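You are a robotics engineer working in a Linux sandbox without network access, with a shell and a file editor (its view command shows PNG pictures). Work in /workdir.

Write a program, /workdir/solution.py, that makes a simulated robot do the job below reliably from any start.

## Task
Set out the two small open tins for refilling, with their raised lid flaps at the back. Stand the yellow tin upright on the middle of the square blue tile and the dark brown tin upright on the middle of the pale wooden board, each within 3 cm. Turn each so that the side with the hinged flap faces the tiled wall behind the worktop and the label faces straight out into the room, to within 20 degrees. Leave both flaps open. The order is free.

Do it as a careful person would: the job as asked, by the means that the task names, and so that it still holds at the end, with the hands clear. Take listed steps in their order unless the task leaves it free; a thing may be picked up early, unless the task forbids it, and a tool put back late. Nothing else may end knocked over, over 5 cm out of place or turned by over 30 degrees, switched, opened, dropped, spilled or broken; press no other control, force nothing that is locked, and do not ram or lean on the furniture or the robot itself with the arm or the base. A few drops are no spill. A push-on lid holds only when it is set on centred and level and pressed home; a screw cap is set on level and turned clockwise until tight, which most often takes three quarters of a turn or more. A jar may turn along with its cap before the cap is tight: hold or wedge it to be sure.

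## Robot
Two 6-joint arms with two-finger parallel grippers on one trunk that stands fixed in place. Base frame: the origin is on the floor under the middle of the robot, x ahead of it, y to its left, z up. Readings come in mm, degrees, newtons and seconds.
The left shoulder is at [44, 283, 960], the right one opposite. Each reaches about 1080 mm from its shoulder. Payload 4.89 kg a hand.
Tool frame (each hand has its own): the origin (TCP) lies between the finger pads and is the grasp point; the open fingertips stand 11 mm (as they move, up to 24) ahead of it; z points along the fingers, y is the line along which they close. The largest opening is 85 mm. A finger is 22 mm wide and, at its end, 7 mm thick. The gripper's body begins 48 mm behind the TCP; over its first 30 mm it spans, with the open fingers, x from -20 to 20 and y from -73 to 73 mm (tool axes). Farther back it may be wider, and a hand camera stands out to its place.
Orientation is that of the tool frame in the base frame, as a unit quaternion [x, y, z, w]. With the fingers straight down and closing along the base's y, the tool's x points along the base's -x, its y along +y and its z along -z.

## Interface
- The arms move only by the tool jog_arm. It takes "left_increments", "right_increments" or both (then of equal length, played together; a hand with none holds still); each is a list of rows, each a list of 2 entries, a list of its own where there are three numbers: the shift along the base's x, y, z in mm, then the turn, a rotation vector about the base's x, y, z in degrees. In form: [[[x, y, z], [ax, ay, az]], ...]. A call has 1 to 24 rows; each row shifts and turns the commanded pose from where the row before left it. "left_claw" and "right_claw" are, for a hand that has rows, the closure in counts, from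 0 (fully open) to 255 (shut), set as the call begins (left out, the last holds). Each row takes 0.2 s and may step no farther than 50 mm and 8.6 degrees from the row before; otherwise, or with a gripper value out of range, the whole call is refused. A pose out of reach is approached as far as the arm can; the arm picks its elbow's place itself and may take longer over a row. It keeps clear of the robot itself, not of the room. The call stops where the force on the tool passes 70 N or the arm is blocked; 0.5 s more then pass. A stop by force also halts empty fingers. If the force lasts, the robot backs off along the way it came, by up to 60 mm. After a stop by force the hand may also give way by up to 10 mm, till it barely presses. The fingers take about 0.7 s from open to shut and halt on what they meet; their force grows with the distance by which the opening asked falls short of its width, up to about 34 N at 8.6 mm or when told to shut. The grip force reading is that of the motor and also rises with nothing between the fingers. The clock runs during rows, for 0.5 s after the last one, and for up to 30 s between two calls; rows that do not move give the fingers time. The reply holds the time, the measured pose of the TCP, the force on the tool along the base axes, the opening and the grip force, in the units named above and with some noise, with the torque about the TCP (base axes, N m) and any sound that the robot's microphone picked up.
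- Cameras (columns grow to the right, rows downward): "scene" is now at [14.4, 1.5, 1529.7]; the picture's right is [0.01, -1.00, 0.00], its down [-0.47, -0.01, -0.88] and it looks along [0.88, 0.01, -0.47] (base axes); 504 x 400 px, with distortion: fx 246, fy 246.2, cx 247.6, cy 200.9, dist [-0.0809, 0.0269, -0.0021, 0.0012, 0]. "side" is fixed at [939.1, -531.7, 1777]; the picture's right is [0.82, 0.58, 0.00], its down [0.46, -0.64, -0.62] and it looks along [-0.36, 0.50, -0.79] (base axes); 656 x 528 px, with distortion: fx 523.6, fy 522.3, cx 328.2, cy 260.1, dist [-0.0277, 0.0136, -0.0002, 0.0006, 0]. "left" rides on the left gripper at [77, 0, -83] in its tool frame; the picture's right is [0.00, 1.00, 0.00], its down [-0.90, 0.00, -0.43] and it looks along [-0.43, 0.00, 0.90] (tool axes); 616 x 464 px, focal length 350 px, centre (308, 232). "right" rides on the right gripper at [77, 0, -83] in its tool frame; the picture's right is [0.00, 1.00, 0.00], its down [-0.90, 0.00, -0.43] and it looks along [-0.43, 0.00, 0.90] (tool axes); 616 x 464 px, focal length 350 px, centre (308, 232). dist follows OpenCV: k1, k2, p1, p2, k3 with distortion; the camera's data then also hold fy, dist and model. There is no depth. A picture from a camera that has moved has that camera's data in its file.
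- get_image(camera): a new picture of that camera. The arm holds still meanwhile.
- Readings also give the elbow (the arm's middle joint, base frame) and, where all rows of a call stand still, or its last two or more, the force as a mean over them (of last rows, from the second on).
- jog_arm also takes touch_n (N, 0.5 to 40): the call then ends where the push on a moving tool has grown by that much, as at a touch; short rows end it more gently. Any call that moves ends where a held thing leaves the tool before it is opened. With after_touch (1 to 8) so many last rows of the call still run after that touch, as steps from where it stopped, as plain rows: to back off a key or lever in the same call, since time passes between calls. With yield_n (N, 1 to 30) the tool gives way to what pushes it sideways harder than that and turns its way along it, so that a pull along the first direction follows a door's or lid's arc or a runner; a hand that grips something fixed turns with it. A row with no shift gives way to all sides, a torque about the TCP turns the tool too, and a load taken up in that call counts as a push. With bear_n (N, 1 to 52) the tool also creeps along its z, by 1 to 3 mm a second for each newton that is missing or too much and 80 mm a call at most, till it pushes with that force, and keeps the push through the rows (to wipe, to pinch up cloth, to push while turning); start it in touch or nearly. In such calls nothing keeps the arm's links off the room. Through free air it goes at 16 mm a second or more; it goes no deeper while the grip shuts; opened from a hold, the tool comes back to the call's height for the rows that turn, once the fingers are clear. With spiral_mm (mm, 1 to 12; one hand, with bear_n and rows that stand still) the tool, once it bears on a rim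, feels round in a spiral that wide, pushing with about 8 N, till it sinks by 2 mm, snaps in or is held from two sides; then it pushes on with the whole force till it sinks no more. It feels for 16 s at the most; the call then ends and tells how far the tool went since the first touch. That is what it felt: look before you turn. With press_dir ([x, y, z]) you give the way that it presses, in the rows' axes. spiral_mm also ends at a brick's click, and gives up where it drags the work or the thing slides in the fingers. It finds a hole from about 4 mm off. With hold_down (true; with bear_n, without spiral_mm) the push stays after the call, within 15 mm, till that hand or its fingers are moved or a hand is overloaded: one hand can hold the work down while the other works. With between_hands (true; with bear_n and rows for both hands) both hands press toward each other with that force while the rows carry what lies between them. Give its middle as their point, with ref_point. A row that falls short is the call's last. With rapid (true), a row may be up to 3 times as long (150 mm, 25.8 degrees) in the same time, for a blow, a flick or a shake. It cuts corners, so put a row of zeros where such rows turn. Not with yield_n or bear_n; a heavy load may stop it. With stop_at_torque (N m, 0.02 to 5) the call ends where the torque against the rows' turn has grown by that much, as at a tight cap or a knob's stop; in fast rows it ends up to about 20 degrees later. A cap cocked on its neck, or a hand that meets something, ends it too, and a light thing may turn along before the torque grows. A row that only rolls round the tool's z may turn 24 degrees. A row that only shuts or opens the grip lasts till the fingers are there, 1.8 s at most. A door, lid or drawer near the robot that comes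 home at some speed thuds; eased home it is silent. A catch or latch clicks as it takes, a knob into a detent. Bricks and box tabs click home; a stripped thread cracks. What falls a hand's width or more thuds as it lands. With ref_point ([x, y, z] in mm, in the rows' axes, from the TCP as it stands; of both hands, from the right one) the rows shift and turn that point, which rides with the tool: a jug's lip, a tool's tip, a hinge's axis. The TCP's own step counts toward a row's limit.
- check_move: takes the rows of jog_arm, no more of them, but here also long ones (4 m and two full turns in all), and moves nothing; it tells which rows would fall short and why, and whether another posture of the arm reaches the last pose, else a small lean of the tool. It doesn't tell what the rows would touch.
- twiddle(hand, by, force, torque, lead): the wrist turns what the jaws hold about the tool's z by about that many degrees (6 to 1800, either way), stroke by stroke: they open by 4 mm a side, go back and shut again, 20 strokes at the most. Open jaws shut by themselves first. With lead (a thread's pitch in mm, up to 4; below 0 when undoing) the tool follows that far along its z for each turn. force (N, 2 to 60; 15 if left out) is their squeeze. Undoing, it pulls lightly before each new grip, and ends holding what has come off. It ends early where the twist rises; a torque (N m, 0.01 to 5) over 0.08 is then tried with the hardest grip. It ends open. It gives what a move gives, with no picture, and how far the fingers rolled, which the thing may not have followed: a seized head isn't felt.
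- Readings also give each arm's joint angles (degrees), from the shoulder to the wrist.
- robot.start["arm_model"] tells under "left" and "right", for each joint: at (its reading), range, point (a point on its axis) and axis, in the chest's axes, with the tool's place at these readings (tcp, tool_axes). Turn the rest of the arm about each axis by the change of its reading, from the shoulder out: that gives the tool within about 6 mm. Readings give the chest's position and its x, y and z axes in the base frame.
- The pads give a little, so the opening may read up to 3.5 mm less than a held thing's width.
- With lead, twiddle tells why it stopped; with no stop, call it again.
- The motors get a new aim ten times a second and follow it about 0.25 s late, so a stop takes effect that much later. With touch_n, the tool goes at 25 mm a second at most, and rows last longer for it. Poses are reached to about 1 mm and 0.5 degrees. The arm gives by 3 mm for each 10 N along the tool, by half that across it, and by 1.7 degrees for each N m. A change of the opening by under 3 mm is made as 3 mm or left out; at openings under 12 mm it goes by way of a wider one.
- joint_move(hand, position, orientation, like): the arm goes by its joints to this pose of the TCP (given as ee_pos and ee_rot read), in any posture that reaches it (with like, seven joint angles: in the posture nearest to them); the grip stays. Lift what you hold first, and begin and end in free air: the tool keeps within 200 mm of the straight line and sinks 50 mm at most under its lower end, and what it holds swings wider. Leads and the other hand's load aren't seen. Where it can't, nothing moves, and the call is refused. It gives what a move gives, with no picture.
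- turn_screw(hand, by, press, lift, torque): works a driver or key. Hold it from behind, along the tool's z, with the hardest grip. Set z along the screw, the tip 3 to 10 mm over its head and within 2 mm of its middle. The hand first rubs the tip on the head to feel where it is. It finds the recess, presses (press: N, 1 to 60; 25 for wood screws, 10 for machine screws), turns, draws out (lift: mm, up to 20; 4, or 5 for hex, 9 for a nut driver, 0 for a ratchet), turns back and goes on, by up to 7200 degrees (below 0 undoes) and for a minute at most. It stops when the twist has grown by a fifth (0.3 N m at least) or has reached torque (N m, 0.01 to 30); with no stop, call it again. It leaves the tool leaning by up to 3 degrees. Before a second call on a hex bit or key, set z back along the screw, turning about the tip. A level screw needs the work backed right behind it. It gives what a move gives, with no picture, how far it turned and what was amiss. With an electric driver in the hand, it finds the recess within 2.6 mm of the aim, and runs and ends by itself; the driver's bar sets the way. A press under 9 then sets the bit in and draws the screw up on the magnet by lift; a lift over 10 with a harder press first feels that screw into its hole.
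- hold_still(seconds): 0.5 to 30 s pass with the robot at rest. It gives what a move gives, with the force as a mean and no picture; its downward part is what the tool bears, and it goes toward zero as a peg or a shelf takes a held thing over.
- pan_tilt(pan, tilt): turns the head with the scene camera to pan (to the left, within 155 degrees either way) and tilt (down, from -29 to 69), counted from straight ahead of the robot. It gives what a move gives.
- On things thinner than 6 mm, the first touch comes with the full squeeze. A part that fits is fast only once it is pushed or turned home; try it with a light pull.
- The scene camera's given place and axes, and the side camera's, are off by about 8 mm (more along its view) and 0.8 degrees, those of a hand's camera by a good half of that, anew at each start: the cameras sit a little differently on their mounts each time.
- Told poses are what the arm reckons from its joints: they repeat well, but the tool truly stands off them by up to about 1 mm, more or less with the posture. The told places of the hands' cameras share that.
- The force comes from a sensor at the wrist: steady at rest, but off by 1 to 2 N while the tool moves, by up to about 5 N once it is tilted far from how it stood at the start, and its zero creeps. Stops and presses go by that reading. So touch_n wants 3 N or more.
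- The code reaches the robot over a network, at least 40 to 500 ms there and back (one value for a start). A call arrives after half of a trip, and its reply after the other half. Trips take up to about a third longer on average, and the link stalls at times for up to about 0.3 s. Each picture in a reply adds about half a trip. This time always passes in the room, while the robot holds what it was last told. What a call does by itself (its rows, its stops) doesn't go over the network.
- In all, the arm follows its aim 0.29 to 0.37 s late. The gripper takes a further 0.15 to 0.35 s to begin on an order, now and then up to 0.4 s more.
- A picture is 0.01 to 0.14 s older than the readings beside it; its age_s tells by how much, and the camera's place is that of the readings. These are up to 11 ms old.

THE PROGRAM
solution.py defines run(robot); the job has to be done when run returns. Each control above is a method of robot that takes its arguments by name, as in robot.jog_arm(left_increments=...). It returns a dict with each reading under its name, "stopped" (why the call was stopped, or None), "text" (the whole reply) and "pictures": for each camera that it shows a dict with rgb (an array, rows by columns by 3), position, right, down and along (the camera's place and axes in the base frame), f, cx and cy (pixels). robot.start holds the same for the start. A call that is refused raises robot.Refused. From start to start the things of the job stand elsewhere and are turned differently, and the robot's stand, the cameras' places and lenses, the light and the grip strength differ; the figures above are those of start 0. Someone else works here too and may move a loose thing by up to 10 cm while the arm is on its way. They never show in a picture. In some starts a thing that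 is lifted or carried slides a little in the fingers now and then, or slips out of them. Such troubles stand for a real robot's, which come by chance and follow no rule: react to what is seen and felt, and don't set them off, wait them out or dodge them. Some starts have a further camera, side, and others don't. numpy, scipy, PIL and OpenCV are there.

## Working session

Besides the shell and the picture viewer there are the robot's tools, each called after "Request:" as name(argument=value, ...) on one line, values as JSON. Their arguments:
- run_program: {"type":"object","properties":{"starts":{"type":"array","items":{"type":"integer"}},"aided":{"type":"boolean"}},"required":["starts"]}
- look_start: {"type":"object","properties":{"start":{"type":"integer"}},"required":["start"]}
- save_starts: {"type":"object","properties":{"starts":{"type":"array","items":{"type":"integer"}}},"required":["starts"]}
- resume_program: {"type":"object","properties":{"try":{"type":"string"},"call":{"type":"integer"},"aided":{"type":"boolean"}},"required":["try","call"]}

Start 0 reads:
clock: 0.0
left_ee_pos: [509.4, 232.7, 1214.4]
left_ee_rot: [0.0, 1.0, 0.0, -0.001]
left_wrist_force: [0.0, 0.0, 0.0]
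left_torque: [0.0, 0.0, 0.0]
left_grip_width: 85.1
left_grasp_force: 0.2
left_joint angles: [6.6, -2.3, 0.0, 81.8, 79.4, 89.9, 6.6]
left_elbow: [41.9, 414.8, 1385.1]
right_ee_pos: [554.1, -272.3, 1149.8]
right_ee_rot: [0.002, 1.0, 0.002, 0.0]
right_wrist_force: [0.0, 0.0, 0.0]
right_torque: [0.0, 0.0, 0.0]
right_grip_width: 85.1
right_grasp_force: 0.1
right_joint angles: [1.5, 0.8, 0.0, 88.2, 89.0, 89.9, 1.7]
right_elbow: [66.0, -413.0, 1385.0]
chest position: [-0.1, -0.1, 960.1]
chest axes: [[1.0, -0.0004, 0.0], [0.0004, 1.0, 0.0], [0.0, 0.0, 1.0]]
head pan, tilt: [0.9, 28.1]
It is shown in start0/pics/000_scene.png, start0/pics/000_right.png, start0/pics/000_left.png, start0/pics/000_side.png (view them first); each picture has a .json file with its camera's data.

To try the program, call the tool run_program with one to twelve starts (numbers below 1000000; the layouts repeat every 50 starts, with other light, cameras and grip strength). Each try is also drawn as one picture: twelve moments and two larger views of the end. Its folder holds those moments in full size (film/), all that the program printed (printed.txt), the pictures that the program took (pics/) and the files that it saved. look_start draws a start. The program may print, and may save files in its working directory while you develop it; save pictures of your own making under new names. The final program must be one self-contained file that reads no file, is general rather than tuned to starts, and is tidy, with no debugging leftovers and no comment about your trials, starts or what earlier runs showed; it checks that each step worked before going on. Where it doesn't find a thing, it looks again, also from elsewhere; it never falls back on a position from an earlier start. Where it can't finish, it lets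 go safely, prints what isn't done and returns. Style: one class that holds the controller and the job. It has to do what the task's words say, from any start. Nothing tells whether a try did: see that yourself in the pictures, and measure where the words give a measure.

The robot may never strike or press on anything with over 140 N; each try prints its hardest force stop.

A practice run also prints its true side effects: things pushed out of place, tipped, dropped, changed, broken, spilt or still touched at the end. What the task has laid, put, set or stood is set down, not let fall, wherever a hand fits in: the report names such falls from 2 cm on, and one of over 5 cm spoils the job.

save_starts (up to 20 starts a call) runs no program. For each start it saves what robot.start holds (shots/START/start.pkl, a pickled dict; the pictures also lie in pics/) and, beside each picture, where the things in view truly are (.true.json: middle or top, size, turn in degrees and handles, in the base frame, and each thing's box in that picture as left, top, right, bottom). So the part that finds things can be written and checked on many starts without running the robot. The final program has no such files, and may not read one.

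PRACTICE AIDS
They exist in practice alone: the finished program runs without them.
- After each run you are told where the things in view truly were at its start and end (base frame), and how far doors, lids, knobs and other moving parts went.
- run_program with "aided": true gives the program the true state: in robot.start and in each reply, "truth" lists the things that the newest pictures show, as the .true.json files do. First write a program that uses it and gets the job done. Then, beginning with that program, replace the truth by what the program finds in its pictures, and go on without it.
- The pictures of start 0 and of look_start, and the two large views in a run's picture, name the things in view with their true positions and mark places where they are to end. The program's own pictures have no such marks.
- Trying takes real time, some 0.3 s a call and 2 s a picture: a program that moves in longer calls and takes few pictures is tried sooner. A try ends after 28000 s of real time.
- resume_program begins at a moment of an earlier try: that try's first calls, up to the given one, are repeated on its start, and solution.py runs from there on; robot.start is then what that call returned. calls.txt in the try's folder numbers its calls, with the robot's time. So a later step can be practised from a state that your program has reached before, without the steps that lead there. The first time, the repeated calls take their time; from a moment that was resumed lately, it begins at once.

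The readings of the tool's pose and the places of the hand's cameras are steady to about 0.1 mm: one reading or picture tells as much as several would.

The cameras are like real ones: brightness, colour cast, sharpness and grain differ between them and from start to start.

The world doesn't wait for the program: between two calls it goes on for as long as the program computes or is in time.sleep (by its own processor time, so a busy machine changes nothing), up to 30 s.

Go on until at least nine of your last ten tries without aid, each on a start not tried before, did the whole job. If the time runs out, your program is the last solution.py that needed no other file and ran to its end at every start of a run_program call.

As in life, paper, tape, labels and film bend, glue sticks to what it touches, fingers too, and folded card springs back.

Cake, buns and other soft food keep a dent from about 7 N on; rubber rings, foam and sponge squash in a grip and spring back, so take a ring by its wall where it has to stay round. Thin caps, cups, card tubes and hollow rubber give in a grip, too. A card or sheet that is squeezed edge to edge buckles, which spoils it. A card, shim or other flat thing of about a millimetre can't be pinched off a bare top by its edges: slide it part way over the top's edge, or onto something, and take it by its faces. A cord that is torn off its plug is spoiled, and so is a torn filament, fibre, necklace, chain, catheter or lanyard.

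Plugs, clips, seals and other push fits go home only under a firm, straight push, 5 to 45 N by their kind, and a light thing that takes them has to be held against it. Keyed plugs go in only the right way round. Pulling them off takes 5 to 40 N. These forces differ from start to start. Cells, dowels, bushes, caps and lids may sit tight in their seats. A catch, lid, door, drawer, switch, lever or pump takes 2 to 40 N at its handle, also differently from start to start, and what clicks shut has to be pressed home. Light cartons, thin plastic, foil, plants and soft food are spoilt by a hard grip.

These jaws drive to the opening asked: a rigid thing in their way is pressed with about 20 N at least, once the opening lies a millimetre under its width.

```bash
cd /workdir; ls -laR . | head -50; cat start0/pics/*.json; nproc; python3 -c "import cv2, scipy, numpy; print(cv2.__version__, scipy.__version__, numpy.__version__)"
```

```text
.:
total 16
drwxr-xr-x  4 agent agent 4096 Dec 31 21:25 .
drwxr-xr-x 22 root  root  4096 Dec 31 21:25 ..
drwxr-xr-x  2 agent agent 4096 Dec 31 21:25 pics
drwxr-xr-x  3 agent agent 4096 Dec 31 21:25 start0

./pics:
total 8
drwxr-xr-x 2 agent agent 4096 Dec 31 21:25 .
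drwxr-xr-x 4 agent agent 4096 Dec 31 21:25 ..

./start0:
total 12
drwxr-xr-x 3 agent agent 4096 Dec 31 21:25 .
drwxr-xr-x 4 agent agent 4096 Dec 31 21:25 ..
drwxr-xr-x 2 agent agent 4096 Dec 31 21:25 pics

./start0/pics:
total 1584
drwxr-xr-x 2 agent agent   4096 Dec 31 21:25 .
drwxr-xr-x 3 agent agent   4096 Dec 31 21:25 ..
-rw-r--r-- 1 agent agent    195 Jan  1  1970 000_left.json
-rw-r--r-- 1 agent agent 417983 Jan  1  1970 000_left.png
-rw-r--r-- 1 agent agent    194 Jan  1  1970 000_right.json
-rw-r--r-- 1 agent agent 374219 Jan  1  1970 000_right.png
-rw-r--r-- 1 agent agent    270 Jan  1  1970 000_scene.json
-rw-r--r-- 1 agent agent 318517 Jan  1  1970 000_scene.png
-rw-r--r-- 1 agent agent    274 Jan  1  1970 000_side.json
-rw-r--r-- 1 agent agent 475250 Jan  1  1970 000_side.png
{"position": [431.3, 231.7, 1298.0], "right": [-0.0013, 1.0, -0.0009], "down": [0.9035, 0.0016, 0.4286], "along": [0.4286, -0.0002, -0.9035], "f": 349.6, "cx": 308.0, "cy": 232.0, "age_s": 0.045}{"position": [477.3, -273.0, 1233.7], "right": [0.0015, 1.0, 0.0022], "down": [0.9027, -0.0023, 0.4303], "along": [0.4304, 0.0014, -0.9027], "f": 349.6, "cx": 308.0, "cy": 232.0, "age_s": 0.042}{"position": [14.4, 1.5, 1529.7], "right": [0.0148, -0.9999, 0.0], "down": [-0.4707, -0.007, -0.8823], "along": [0.8822, 0.013, -0.4707], "f": 246.0, "cx": 247.6, "cy": 200.9, "fy": 246.2, "dist": [-0.0809, 0.0269, -0.0021, 0.0012, 0], "model": "radial", "age_s": 0.034}{"position": [939.1, -531.7, 1777.0], "right": [0.8157, 0.5784, 0.0], "down": [0.4555, -0.6424, -0.6163], "along": [-0.3565, 0.5028, -0.7875], "f": 523.6, "cx": 328.2, "cy": 260.1, "fy": 522.3, "dist": [-0.0277, 0.0136, -0.0002, 0.0006, 0], "model": "radial", "age_s": 0.04}2
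4.12.0 1.16.1 2.3.5
```

View /workdir/start0/pics/000_scene.png

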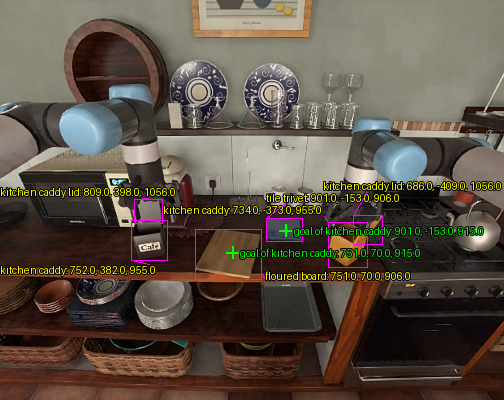

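View /workdir/start0/pics/000_right.png

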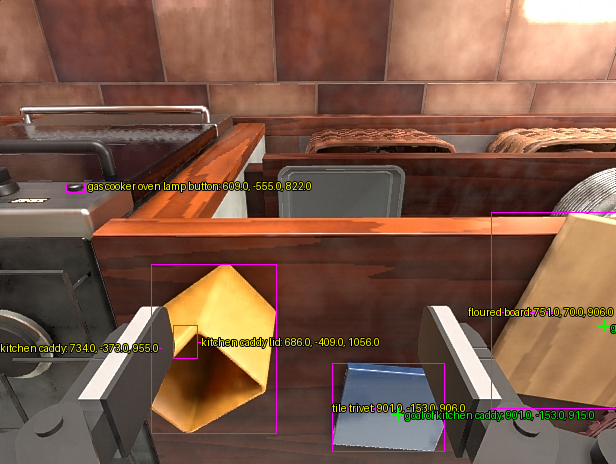

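View /workdir/start0/pics/000_left.png

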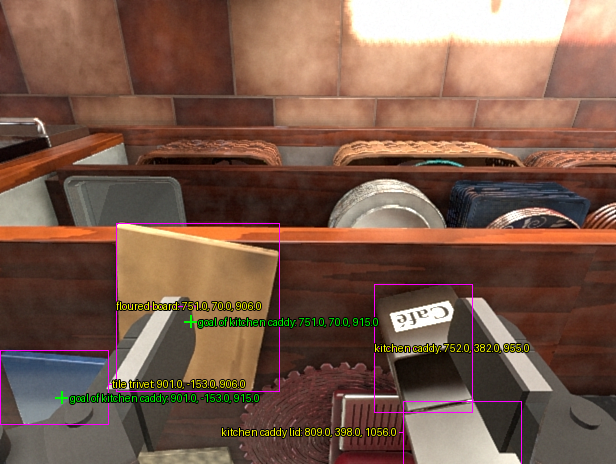

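View /workdir/start0/pics/000_side.png

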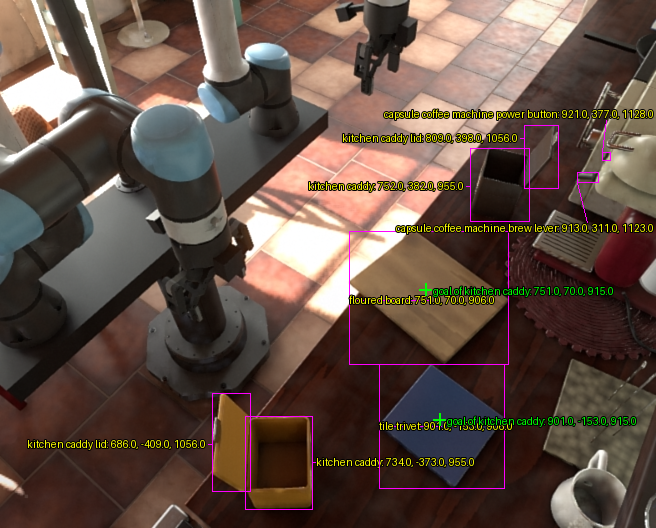

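Request:
save_starts(starts=[0,1,2,3,4,5,6,7,8,9,10,11,12,13,14,15,16,17,18,19])

```text
shots/0: start.pkl, pics/000_scene.true.json, pics/000_right.true.json, pics/000_left.true.json, pics/000_side.true.json
shots/1: start.pkl, pics/000_scene.true.json, pics/000_right.true.json, pics/000_left.true.json, pics/000_side.true.json
shots/2: start.pkl, pics/000_scene.true.json, pics/000_right.true.json, pics/000_left.true.json, pics/000_side.true.json
shots/3: start.pkl, pics/000_scene.true.json, pics/000_right.true.json, pics/000_left.true.json, pics/000_side.true.json
shots/4: start.pkl, pics/000_scene.true.json, pics/000_right.true.json, pics/000_left.true.json, pics/000_side.true.json
shots/5: start.pkl, pics/000_scene.true.json, pics/000_right.true.json, pics/000_left.true.json, pics/000_side.true.json
shots/6: start.pkl, pics/000_scene.true.json, pics/000_right.true.json, pics/000_left.true.json, pics/000_side.true.json
shots/7: start.pkl, pics/000_scene.true.json, pics/000_right.true.json, pics/000_left.true.json, pics/000_side.true.json
shots/8: start.pkl, pics/000_scene.true.json, pics/000_right.true.json, pics/000_left.true.json, pics/000_side.true.json
shots/9: start.pkl, pics/000_scene.true.json, pics/000_right.true.json, pics/000_left.true.json, pics/000_side.true.json
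shots/10: start.pkl, pics/000_scene.true.json, pics/000_right.true.json, pics/000_left.true.json, pics/000_side.true.json
shots/11: start.pkl, pics/000_scene.true.json, pics/000_right.true.json, pics/000_left.true.json, pics/000_side.true.json
shots/12: start.pkl, pics/000_scene.true.json, pics/000_right.true.json, pics/000_left.true.json, pics/000_side.true.json
shots/13: start.pkl, pics/000_scene.true.json, pics/000_right.true.json, pics/000_left.true.json, pics/000_side.true.json
shots/14: start.pkl, pics/000_scene.true.json, pics/000_right.true.json, pics/000_left.true.json, pics/000_side.true.json
shots/15: start.pkl, pics/000_scene.true.json, pics/000_right.true.json, pics/000_left.true.json, pics/000_side.true.json
shots/16: start.pkl, pics/000_scene.true.json, pics/000_right.true.json, pics/000_left.true.json, pics/000_side.true.json
shots/17: start.pkl, pics/000_scene.true.json, pics/000_right.true.json, pics/000_left.true.json, pics/000_side.true.json
shots/18: start.pkl, pics/000_scene.true.json, pics/000_right.true.json, pics/000_left.true.json, pics/000_side.true.json
shots/19: start.pkl, pics/000_scene.true.json, pics/000_right.true.json, pics/000_left.true.json, pics/000_side.true.json
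```

```bash
cd /workdir; ls -R shots/0 shots/1; for f in shots/0/pics/*.true.json; do echo $f; cat $f; echo; done; python3 -c "
import pickle
s=pickle.load(open('shots/0/start.pkl','rb'))
for k,v in s.items():
    if k=='pictures':
        for c,p in v.items(): print(c,{a:(b if a!='rgb' else b.shape) for a,b in p.items()})
    else: print(k,':',v)
"
```

```text
shots/0:
pics
start.pkl

shots/0/pics:
000_left.json
000_left.png
000_left.true.json
000_right.json
000_right.png
000_right.true.json
000_scene.json
000_scene.png
000_scene.true.json
000_side.json
000_side.png
000_side.true.json

shots/1:
pics
start.pkl

shots/1/pics:
000_left.json
000_left.png
000_left.true.json
000_right.json
000_right.png
000_right.true.json
000_scene.json
000_scene.png
000_scene.true.json
000_side.json
000_side.png
000_side.true.json
shots/0/pics/000_left.true.json
{"time_s": 0.0, "things": [{"name": "kitchen caddy", "centre": [752.0, 382.0, 955.0], "size": [105.0, 90.0, 110.0], "yaw": -74.0, "tilt": 0, "foot_top_z": [900.0, 1010.0], "box": [374, 284, 472, 412]}, {"name": "floured board", "centre": [751.0, 70.0, 906.0], "size": [250.0, 200.0, 12.0], "yaw": -11.0, "tilt": 0, "foot_top_z": [900.0, 912.0], "box": [116, 223, 279, 391]}, {"name": "kitchen caddy", "centre": [734.0, -373.0, 955.0], "size": [105.0, 90.0, 110.0], "yaw": 127.0, "tilt": 0, "foot_top_z": [900.0, 1010.0]}, {"name": "tile trivet", "centre": [901.0, -153.0, 906.0], "size": [150.0, 150.0, 12.0], "yaw": -6.0, "tilt": 0, "foot_top_z": [900.0, 912.0], "box": [0, 350, 108, 424]}, {"name": "kitchen caddy lid", "centre": [686.0, -409.0, 1056.0], "handles": [[676.0, -417.0, 1106.0]], "moves": "turns", "axis": [0.6, -0.8, 0.0], "pivot": [698.0, -400.0, 1012.0], "now": 105.0, "shut_open": [0.0, 105.0]}, {"name": "kitchen caddy lid",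 "centre": [809.0, 398.0, 1056.0], "handles": [[822.0, 402.0, 1106.0]], "moves": "turns", "axis": [-0.28, 0.96, 0.0], "pivot": [795.0, 394.0, 1012.0], "now": 105.0, "shut_open": [0.0, 105.0], "box": [403, 401, 521, 464]}, {"name": "capsule coffee machine brew lever", "centre": [913.0, 311.0, 1123.0], "handles": [[901.0, 311.0, 1117.0]], "moves": "turns", "axis": [0.0, 1.0, 0.0], "pivot": [925.0, 311.0, 1128.0], "now": -24.0, "shut_open": [-24.0, 24.0]}, {"name": "gas cooker oven lamp button", "centre": [609.0, -555.0, 822.0], "handles": [[605.0, -555.0, 822.0]], "moves": "slides", "axis": [1.0, 0.0, 0.0], "now": -0.0, "shut_open": [0.0, 4.0]}, {"name": "capsule coffee machine power button", "centre": [921.0, 377.0, 1128.0], "handles": [[917.0, 377.0, 1128.0]], "moves": "slides", "axis": [1.0, 0.0, 0.0], "now": -0.0, "shut_open": [0.0, 4.0]}]}
shots/0/pics/000_right.true.json
{"time_s": 0.0, "things": [{"name": "kitchen caddy", "centre": [752.0, 382.0, 955.0], "size": [105.0, 90.0, 110.0], "yaw": -74.0, "tilt": 0, "foot_top_z": [900.0, 1010.0]}, {"name": "floured board", "centre": [751.0, 70.0, 906.0], "size": [250.0, 200.0, 12.0], "yaw": -11.0, "tilt": 0, "foot_top_z": [900.0, 912.0], "box": [491, 212, 616, 408]}, {"name": "kitchen caddy", "centre": [734.0, -373.0, 955.0], "size": [105.0, 90.0, 110.0], "yaw": 127.0, "tilt": 0, "foot_top_z": [900.0, 1010.0], "box": [151, 264, 276, 433]}, {"name": "tile trivet", "centre": [901.0, -153.0, 906.0], "size": [150.0, 150.0, 12.0], "yaw": -6.0, "tilt": 0, "foot_top_z": [900.0, 912.0], "box": [332, 363, 444, 451]}, {"name": "kitchen caddy lid", "centre": [686.0, -409.0, 1056.0], "handles": [[676.0, -417.0, 1106.0]], "moves": "turns", "axis": [0.6, -0.8, 0.0], "pivot": [698.0, -400.0, 1012.0], "now": 105.0, "shut_open": [0.0, 105.0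], "box": [173, 325, 197, 358]}, {"name": "kitchen caddy lid", "centre": [809.0, 398.0, 1056.0], "handles": [[822.0, 402.0, 1106.0]], "moves": "turns", "axis": [-0.28, 0.96, 0.0], "pivot": [795.0, 394.0, 1012.0], "now": 105.0, "shut_open": [0.0, 105.0]}, {"name": "capsule coffee machine brew lever", "centre": [913.0, 311.0, 1123.0], "handles": [[901.0, 311.0, 1117.0]], "moves": "turns", "axis": [0.0, 1.0, 0.0], "pivot": [925.0, 311.0, 1128.0], "now": -24.0, "shut_open": [-24.0, 24.0]}, {"name": "gas cooker oven lamp button", "centre": [609.0, -555.0, 822.0], "handles": [[605.0, -555.0, 822.0]], "moves": "slides", "axis": [1.0, 0.0, 0.0], "now": -0.0, "shut_open": [0.0, 4.0], "box": [66, 183, 84, 192]}, {"name": "capsule coffee machine power button", "centre": [921.0, 377.0, 1128.0], "handles": [[917.0, 377.0, 1128.0]], "moves": "slides", "axis": [1.0, 0.0, 0.0], "now": -0.0, "shut_open": [0.0, 4.0]}]}
shots/0/pics/000_scene.true.json
{"time_s": 0.0, "things": [{"name": "kitchen caddy", "centre": [752.0, 382.0, 955.0], "size": [105.0, 90.0, 110.0], "yaw": -74.0, "tilt": 0, "foot_top_z": [900.0, 1010.0], "box": [131, 220, 167, 260]}, {"name": "floured board", "centre": [751.0, 70.0, 906.0], "size": [250.0, 200.0, 12.0], "yaw": -11.0, "tilt": 0, "foot_top_z": [900.0, 912.0], "box": [195, 229, 261, 279]}, {"name": "kitchen caddy", "centre": [734.0, -373.0, 955.0], "size": [105.0, 90.0, 110.0], "yaw": 127.0, "tilt": 0, "foot_top_z": [900.0, 1010.0], "box": [328, 222, 367, 267]}, {"name": "tile trivet", "centre": [901.0, -153.0, 906.0], "size": [150.0, 150.0, 12.0], "yaw": -6.0, "tilt": 0, "foot_top_z": [900.0, 912.0], "box": [266, 218, 302, 241]}, {"name": "kitchen caddy lid", "centre": [686.0, -409.0, 1056.0], "handles": [[676.0, -417.0, 1106.0]], "moves": "turns", "axis": [0.6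, -0.8, 0.0], "pivot": [698.0, -400.0, 1012.0], "now": 105.0, "shut_open": [0.0, 105.0], "box": [353, 215, 382, 244]}, {"name": "kitchen caddy lid", "centre": [809.0, 398.0, 1056.0], "handles": [[822.0, 402.0, 1106.0]], "moves": "turns", "axis": [-0.28, 0.96, 0.0], "pivot": [795.0, 394.0, 1012.0], "now": 105.0, "shut_open": [0.0, 105.0], "box": [134, 199, 162, 223]}, {"name": "capsule coffee machine brew lever", "centre": [913.0, 311.0, 1123.0], "handles": [[901.0, 311.0, 1117.0]], "moves": "turns", "axis": [0.0, 1.0, 0.0], "pivot": [925.0, 311.0, 1128.0], "now": -24.0, "shut_open": [-24.0, 24.0]}, {"name": "gas cooker oven lamp button", "centre": [609.0, -555.0, 822.0], "handles": [[605.0, -555.0, 822.0]], "moves": "slides", "axis": [1.0, 0.0, 0.0], "now": -0.0, "shut_open": [0.0, 4.0]}, {"name": "capsule coffee machine power button", "centre": [921.0, 377.0, 1128.0], "handles": [[917.0, 377.0, 1128.0]], "moves": "slides", "axis": [1.0, 0.0, 0.0], "now": -0.0, "shut_open": [0.0, 4.0]}]}
shots/0/pics/000_side.true.json
{"time_s": 0.0, "things": [{"name": "kitchen caddy", "centre": [752.0, 382.0, 955.0], "size": [105.0, 90.0, 110.0], "yaw": -74.0, "tilt": 0, "foot_top_z": [900.0, 1010.0], "box": [470, 148, 529, 221]}, {"name": "floured board", "centre": [751.0, 70.0, 906.0], "size": [250.0, 200.0, 12.0], "yaw": -11.0, "tilt": 0, "foot_top_z": [900.0, 912.0], "box": [349, 231, 508, 364]}, {"name": "kitchen caddy", "centre": [734.0, -373.0, 955.0], "size": [105.0, 90.0, 110.0], "yaw": 127.0, "tilt": 0, "foot_top_z": [900.0, 1010.0], "box": [245, 416, 312, 509]}, {"name": "tile trivet", "centre": [901.0, -153.0, 906.0], "size": [150.0, 150.0, 12.0], "yaw": -6.0, "tilt": 0, "foot_top_z": [900.0, 912.0], "box": [379, 364, 504, 488]}, {"name": "kitchen caddy lid", "centre": [686.0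, -409.0, 1056.0], "handles": [[676.0, -417.0, 1106.0]], "moves": "turns", "axis": [0.6, -0.8, 0.0], "pivot": [698.0, -400.0, 1012.0], "now": 105.0, "shut_open": [0.0, 105.0], "box": [212, 393, 250, 491]}, {"name": "kitchen caddy lid", "centre": [809.0, 398.0, 1056.0], "handles": [[822.0, 402.0, 1106.0]], "moves": "turns", "axis": [-0.28, 0.96, 0.0], "pivot": [795.0, 394.0, 1012.0], "now": 105.0, "shut_open": [0.0, 105.0], "box": [524, 125, 558, 188]}, {"name": "capsule coffee machine brew lever", "centre": [913.0, 311.0, 1123.0], "handles": [[901.0, 311.0, 1117.0]], "moves": "turns", "axis": [0.0, 1.0, 0.0], "pivot": [925.0, 311.0, 1128.0], "now": -24.0, "shut_open": [-24.0, 24.0], "box": [577, 172, 598, 182]}, {"name": "gas cooker oven lamp button", "centre": [609.0, -555.0, 822.0], "handles": [[605.0, -555.0, 822.0]], "moves": "slides", "axis": [1.0, 0.0, 0.0], "now": -0.0, "shut_open": [0.0, 4.0]}, {"name": "capsule coffee machine power button", "centre": [921.0, 377.0, 1128.0], "handles": [[917.0, 377.0, 1128.0]], "moves": "slides", "axis": [1.0, 0.0, 0.0], "now": -0.0, "shut_open": [0.0, 4.0], "box": [602, 152, 610, 160]}]}
stopped : None
text : clock: 0.0
left_ee_pos: [509.4, 232.7, 1214.4]
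left_ee_rot: [0.0, 1.0, 0.0, -0.001]
left_wrist_force: [0.0, 0.0, 0.0]
left_torque: [0.0, 0.0, 0.0]
left_grip_width: 85.1
left_grasp_force: 0.2
left_joint angles: [6.6, -2.3, 0.0, 81.8, 79.4, 89.9, 6.6]
left_elbow: [41.9, 414.8, 1385.1]
right_ee_pos: [554.1, -272.3, 1149.8]
right_ee_rot: [0.002, 1.0, 0.002, 0.0]
right_wrist_force: [0.0, 0.0, 0.0]
right_torque: [0.0, 0.0, 0.0]
right_grip_width: 85.1
right_grasp_force: 0.1
right_joint angles: [1.5, 0.8, 0.0, 88.2, 89.0, 89.9, 1.7]
right_elbow: [66.0, -413.0, 1385.0]
chest position: [-0.1, -0.1, 960.1]
chest axes: [[1.0, -0.0004, 0.0], [0.0004, 1.0, 0.0], [0.0, 0.0, 1.0]]
head pan, tilt: [0.9, 28.1]
clock : 0.0
left_ee_pos : [509.4, 232.7, 1214.4]
left_ee_rot : [0.0, 1.0, 0.0, -0.001]
left_wrist_force : [0.0, 0.0, 0.0]
left_torque : [0.0, 0.0, 0.0]
left_grip_width : 85.1
left_grasp_force : 0.2
left_joint angles : [6.6, -2.3, 0.0, 81.8, 79.4, 89.9, 6.6]
left_elbow : [41.9, 414.8, 1385.1]
right_ee_pos : [554.1, -272.3, 1149.8]
right_ee_rot : [0.002, 1.0, 0.002, 0.0]
right_wrist_force : [0.0, 0.0, 0.0]
right_torque : [0.0, 0.0, 0.0]
right_grip_width : 85.1
right_grasp_force : 0.1
right_joint angles : [1.5, 0.8, 0.0, 88.2, 89.0, 89.9, 1.7]
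right_elbow : [66.0, -413.0, 1385.0]
chest position : [-0.1, -0.1, 960.1]
chest axes : [[1.0, -0.0004, 0.0], [0.0004, 1.0, 0.0], [0.0, 0.0, 1.0]]
head pan, tilt : [0.9, 28.1]
scene {'position': array([1.4400e+01, 1.5000e+00, 1.5297e+03]), 'right': array([ 0.0148, -0.9999,  0.    ]), 'down': array([-0.4707, -0.007 , -0.8823]), 'along': array([ 0.8822,  0.013 , -0.4707]), 'f': 246.0, 'cx': 247.6, 'cy': 200.9, 'fy': 246.2, 'dist': array([-0.0809,  0.0269, -0.0021,  0.0012,  0.    ]), 'model': 'radial', 'age_s': 0.034, 'rgb': (400, 504, 3)}
right {'position': array([ 477.3, -273. , 1233.7]), 'right': array([0.0015, 1.    , 0.0022]), 'down': array([ 0.9027, -0.0023,  0.4303]), 'along': array([ 0.4304,  0.0014, -0.9027]), 'f': 349.6, 'cx': 308.0, 'cy': 232.0, 'age_s': 0.042, 'rgb': (464, 616, 3)}
left {'position': array([ 431.3,  231.7, 1298. ]), 'right': array([-1.3e-03,  1.0e+00, -9.0e-04]), 'down': array([0.9035, 0.0016, 0.4286]), 'along': array([ 4.286e-01, -2.000e-04, -9.035e-01]), 'f': 349.6, 'cx': 308.0, 'cy': 232.0, 'age_s': 0.045, 'rgb': (464, 616, 3)}
side {'position': array([ 939.1, -531.7, 1777. ]), 'right': array([0.8157, 0.5784, 0.    ]), 'down': array([ 0.4555, -0.6424, -0.6163]), 'along': array([-0.3565,  0.5028, -0.7875]), 'f': 523.6, 'cx': 328.2, 'cy': 260.1, 'fy': 522.3, 'dist': array([-0.0277,  0.0136, -0.0002,  0.0006,  0.    ]), 'model': 'radial', 'age_s': 0.04, 'rgb': (528, 656, 3)}
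arm_model : {'left': {'at': [6.58, -2.33, 0.0, 81.76, 79.36, 89.94, 6.59], 'range': [[-170.0, 170.0], [-95.0, 112.0], [0.0, 0.0], [2.0, 164.0], [-66.0, 273.0], [-170.0, 170.0], [-175.0, 175.0]], 'point': [[60.0, 420.0, 0.0], [44.2, 282.9, 0.0], [44.2, 282.9, 0.0], [42.0, 415.0, 424.6], [424.8, 370.8, 496.6], [410.3, 244.7, 496.6], [509.5, 233.1, 396.4]], 'axis': [[0.0, 0.0, -1.0], [0.1147, 0.9934, 0.0], [0.0, 0.0, 0.0], [0.1147, 0.9934, 0.0], [-0.1147, -0.9934, 0.0], [0.9934, -0.1147, -0.0012], [0.0013, 0.0008, 1.0]], 'slides': [False, False, False, False, False, False, False], 'tcp': [509.3, 233.0, 254.4], 'tool_axes': [[-1.0, -0.0002, 0.0013], [-0.0002, 1.0, -0.0008], [-0.0013, -0.0008, -1.0]]}, 'right': {'at': [1.53, 0.8, 0.0, 88.19, 89.03, 89.85, 1.69], 'range': [[-170.0, 170.0], [-95.0, 112.0], [0.0, 0.0], [2.0, 164.0], [-66.0, 273.0], [-170.0, 170.0], [-175.0, 175.0]], 'point': [[60.0, -420.0, 0.0], [56.3, -282.1, 0.0], [56.3, -282.1, 0.0], [65.8, -412.8, 425.0], [457.6, -402.4, 431.8], [454.2, -275.4, 431.8], [554.2, -272.5, 331.9]], 'axis': [[0.0, 0.0, 1.0], [-0.0267, 0.9996, 0.0], [0.0, 0.0, 0.0], [-0.0267, 0.9996, 0.0], [0.0267, -0.9996, 0.0], [-0.9996, -0.0267, -0.0006], [0.0005, 0.0026, -1.0]], 'slides': [False, False, False, False, False, False, False], 'tcp': [554.3, -272.1, 189.9], 'tool_axes': [[-1.0, 0.0028, -0.0005], [0.0028, 1.0, 0.0026], [0.0005, 0.0026, -1.0]]}}
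```

Request:
save_starts(starts=[20,21,22,23,24,25,26,27,28,29])

```text
shots/20: start.pkl, pics/000_scene.true.json, pics/000_right.true.json, pics/000_left.true.json, pics/000_side.true.json
shots/21: start.pkl, pics/000_scene.true.json, pics/000_right.true.json, pics/000_left.true.json, pics/000_side.true.json
shots/22: start.pkl, pics/000_scene.true.json, pics/000_right.true.json, pics/000_left.true.json, pics/000_side.true.json
shots/23: start.pkl, pics/000_scene.true.json, pics/000_right.true.json, pics/000_left.true.json, pics/000_side.true.json
shots/24: start.pkl, pics/000_scene.true.json, pics/000_right.true.json, pics/000_left.true.json, pics/000_side.true.json
shots/25: start.pkl, pics/000_scene.true.json, pics/000_right.true.json, pics/000_left.true.json, pics/000_side.true.json
shots/26: start.pkl, pics/000_scene.true.json, pics/000_right.true.json, pics/000_left.true.json, pics/000_side.true.json
shots/27: start.pkl, pics/000_scene.true.json, pics/000_right.true.json, pics/000_left.true.json, pics/000_side.true.json
shots/28: start.pkl, pics/000_scene.true.json, pics/000_right.true.json, pics/000_left.true.json, pics/000_side.true.json
shots/29: start.pkl, pics/000_scene.true.json, pics/000_right.true.json, pics/000_left.true.json, pics/000_side.true.json
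```

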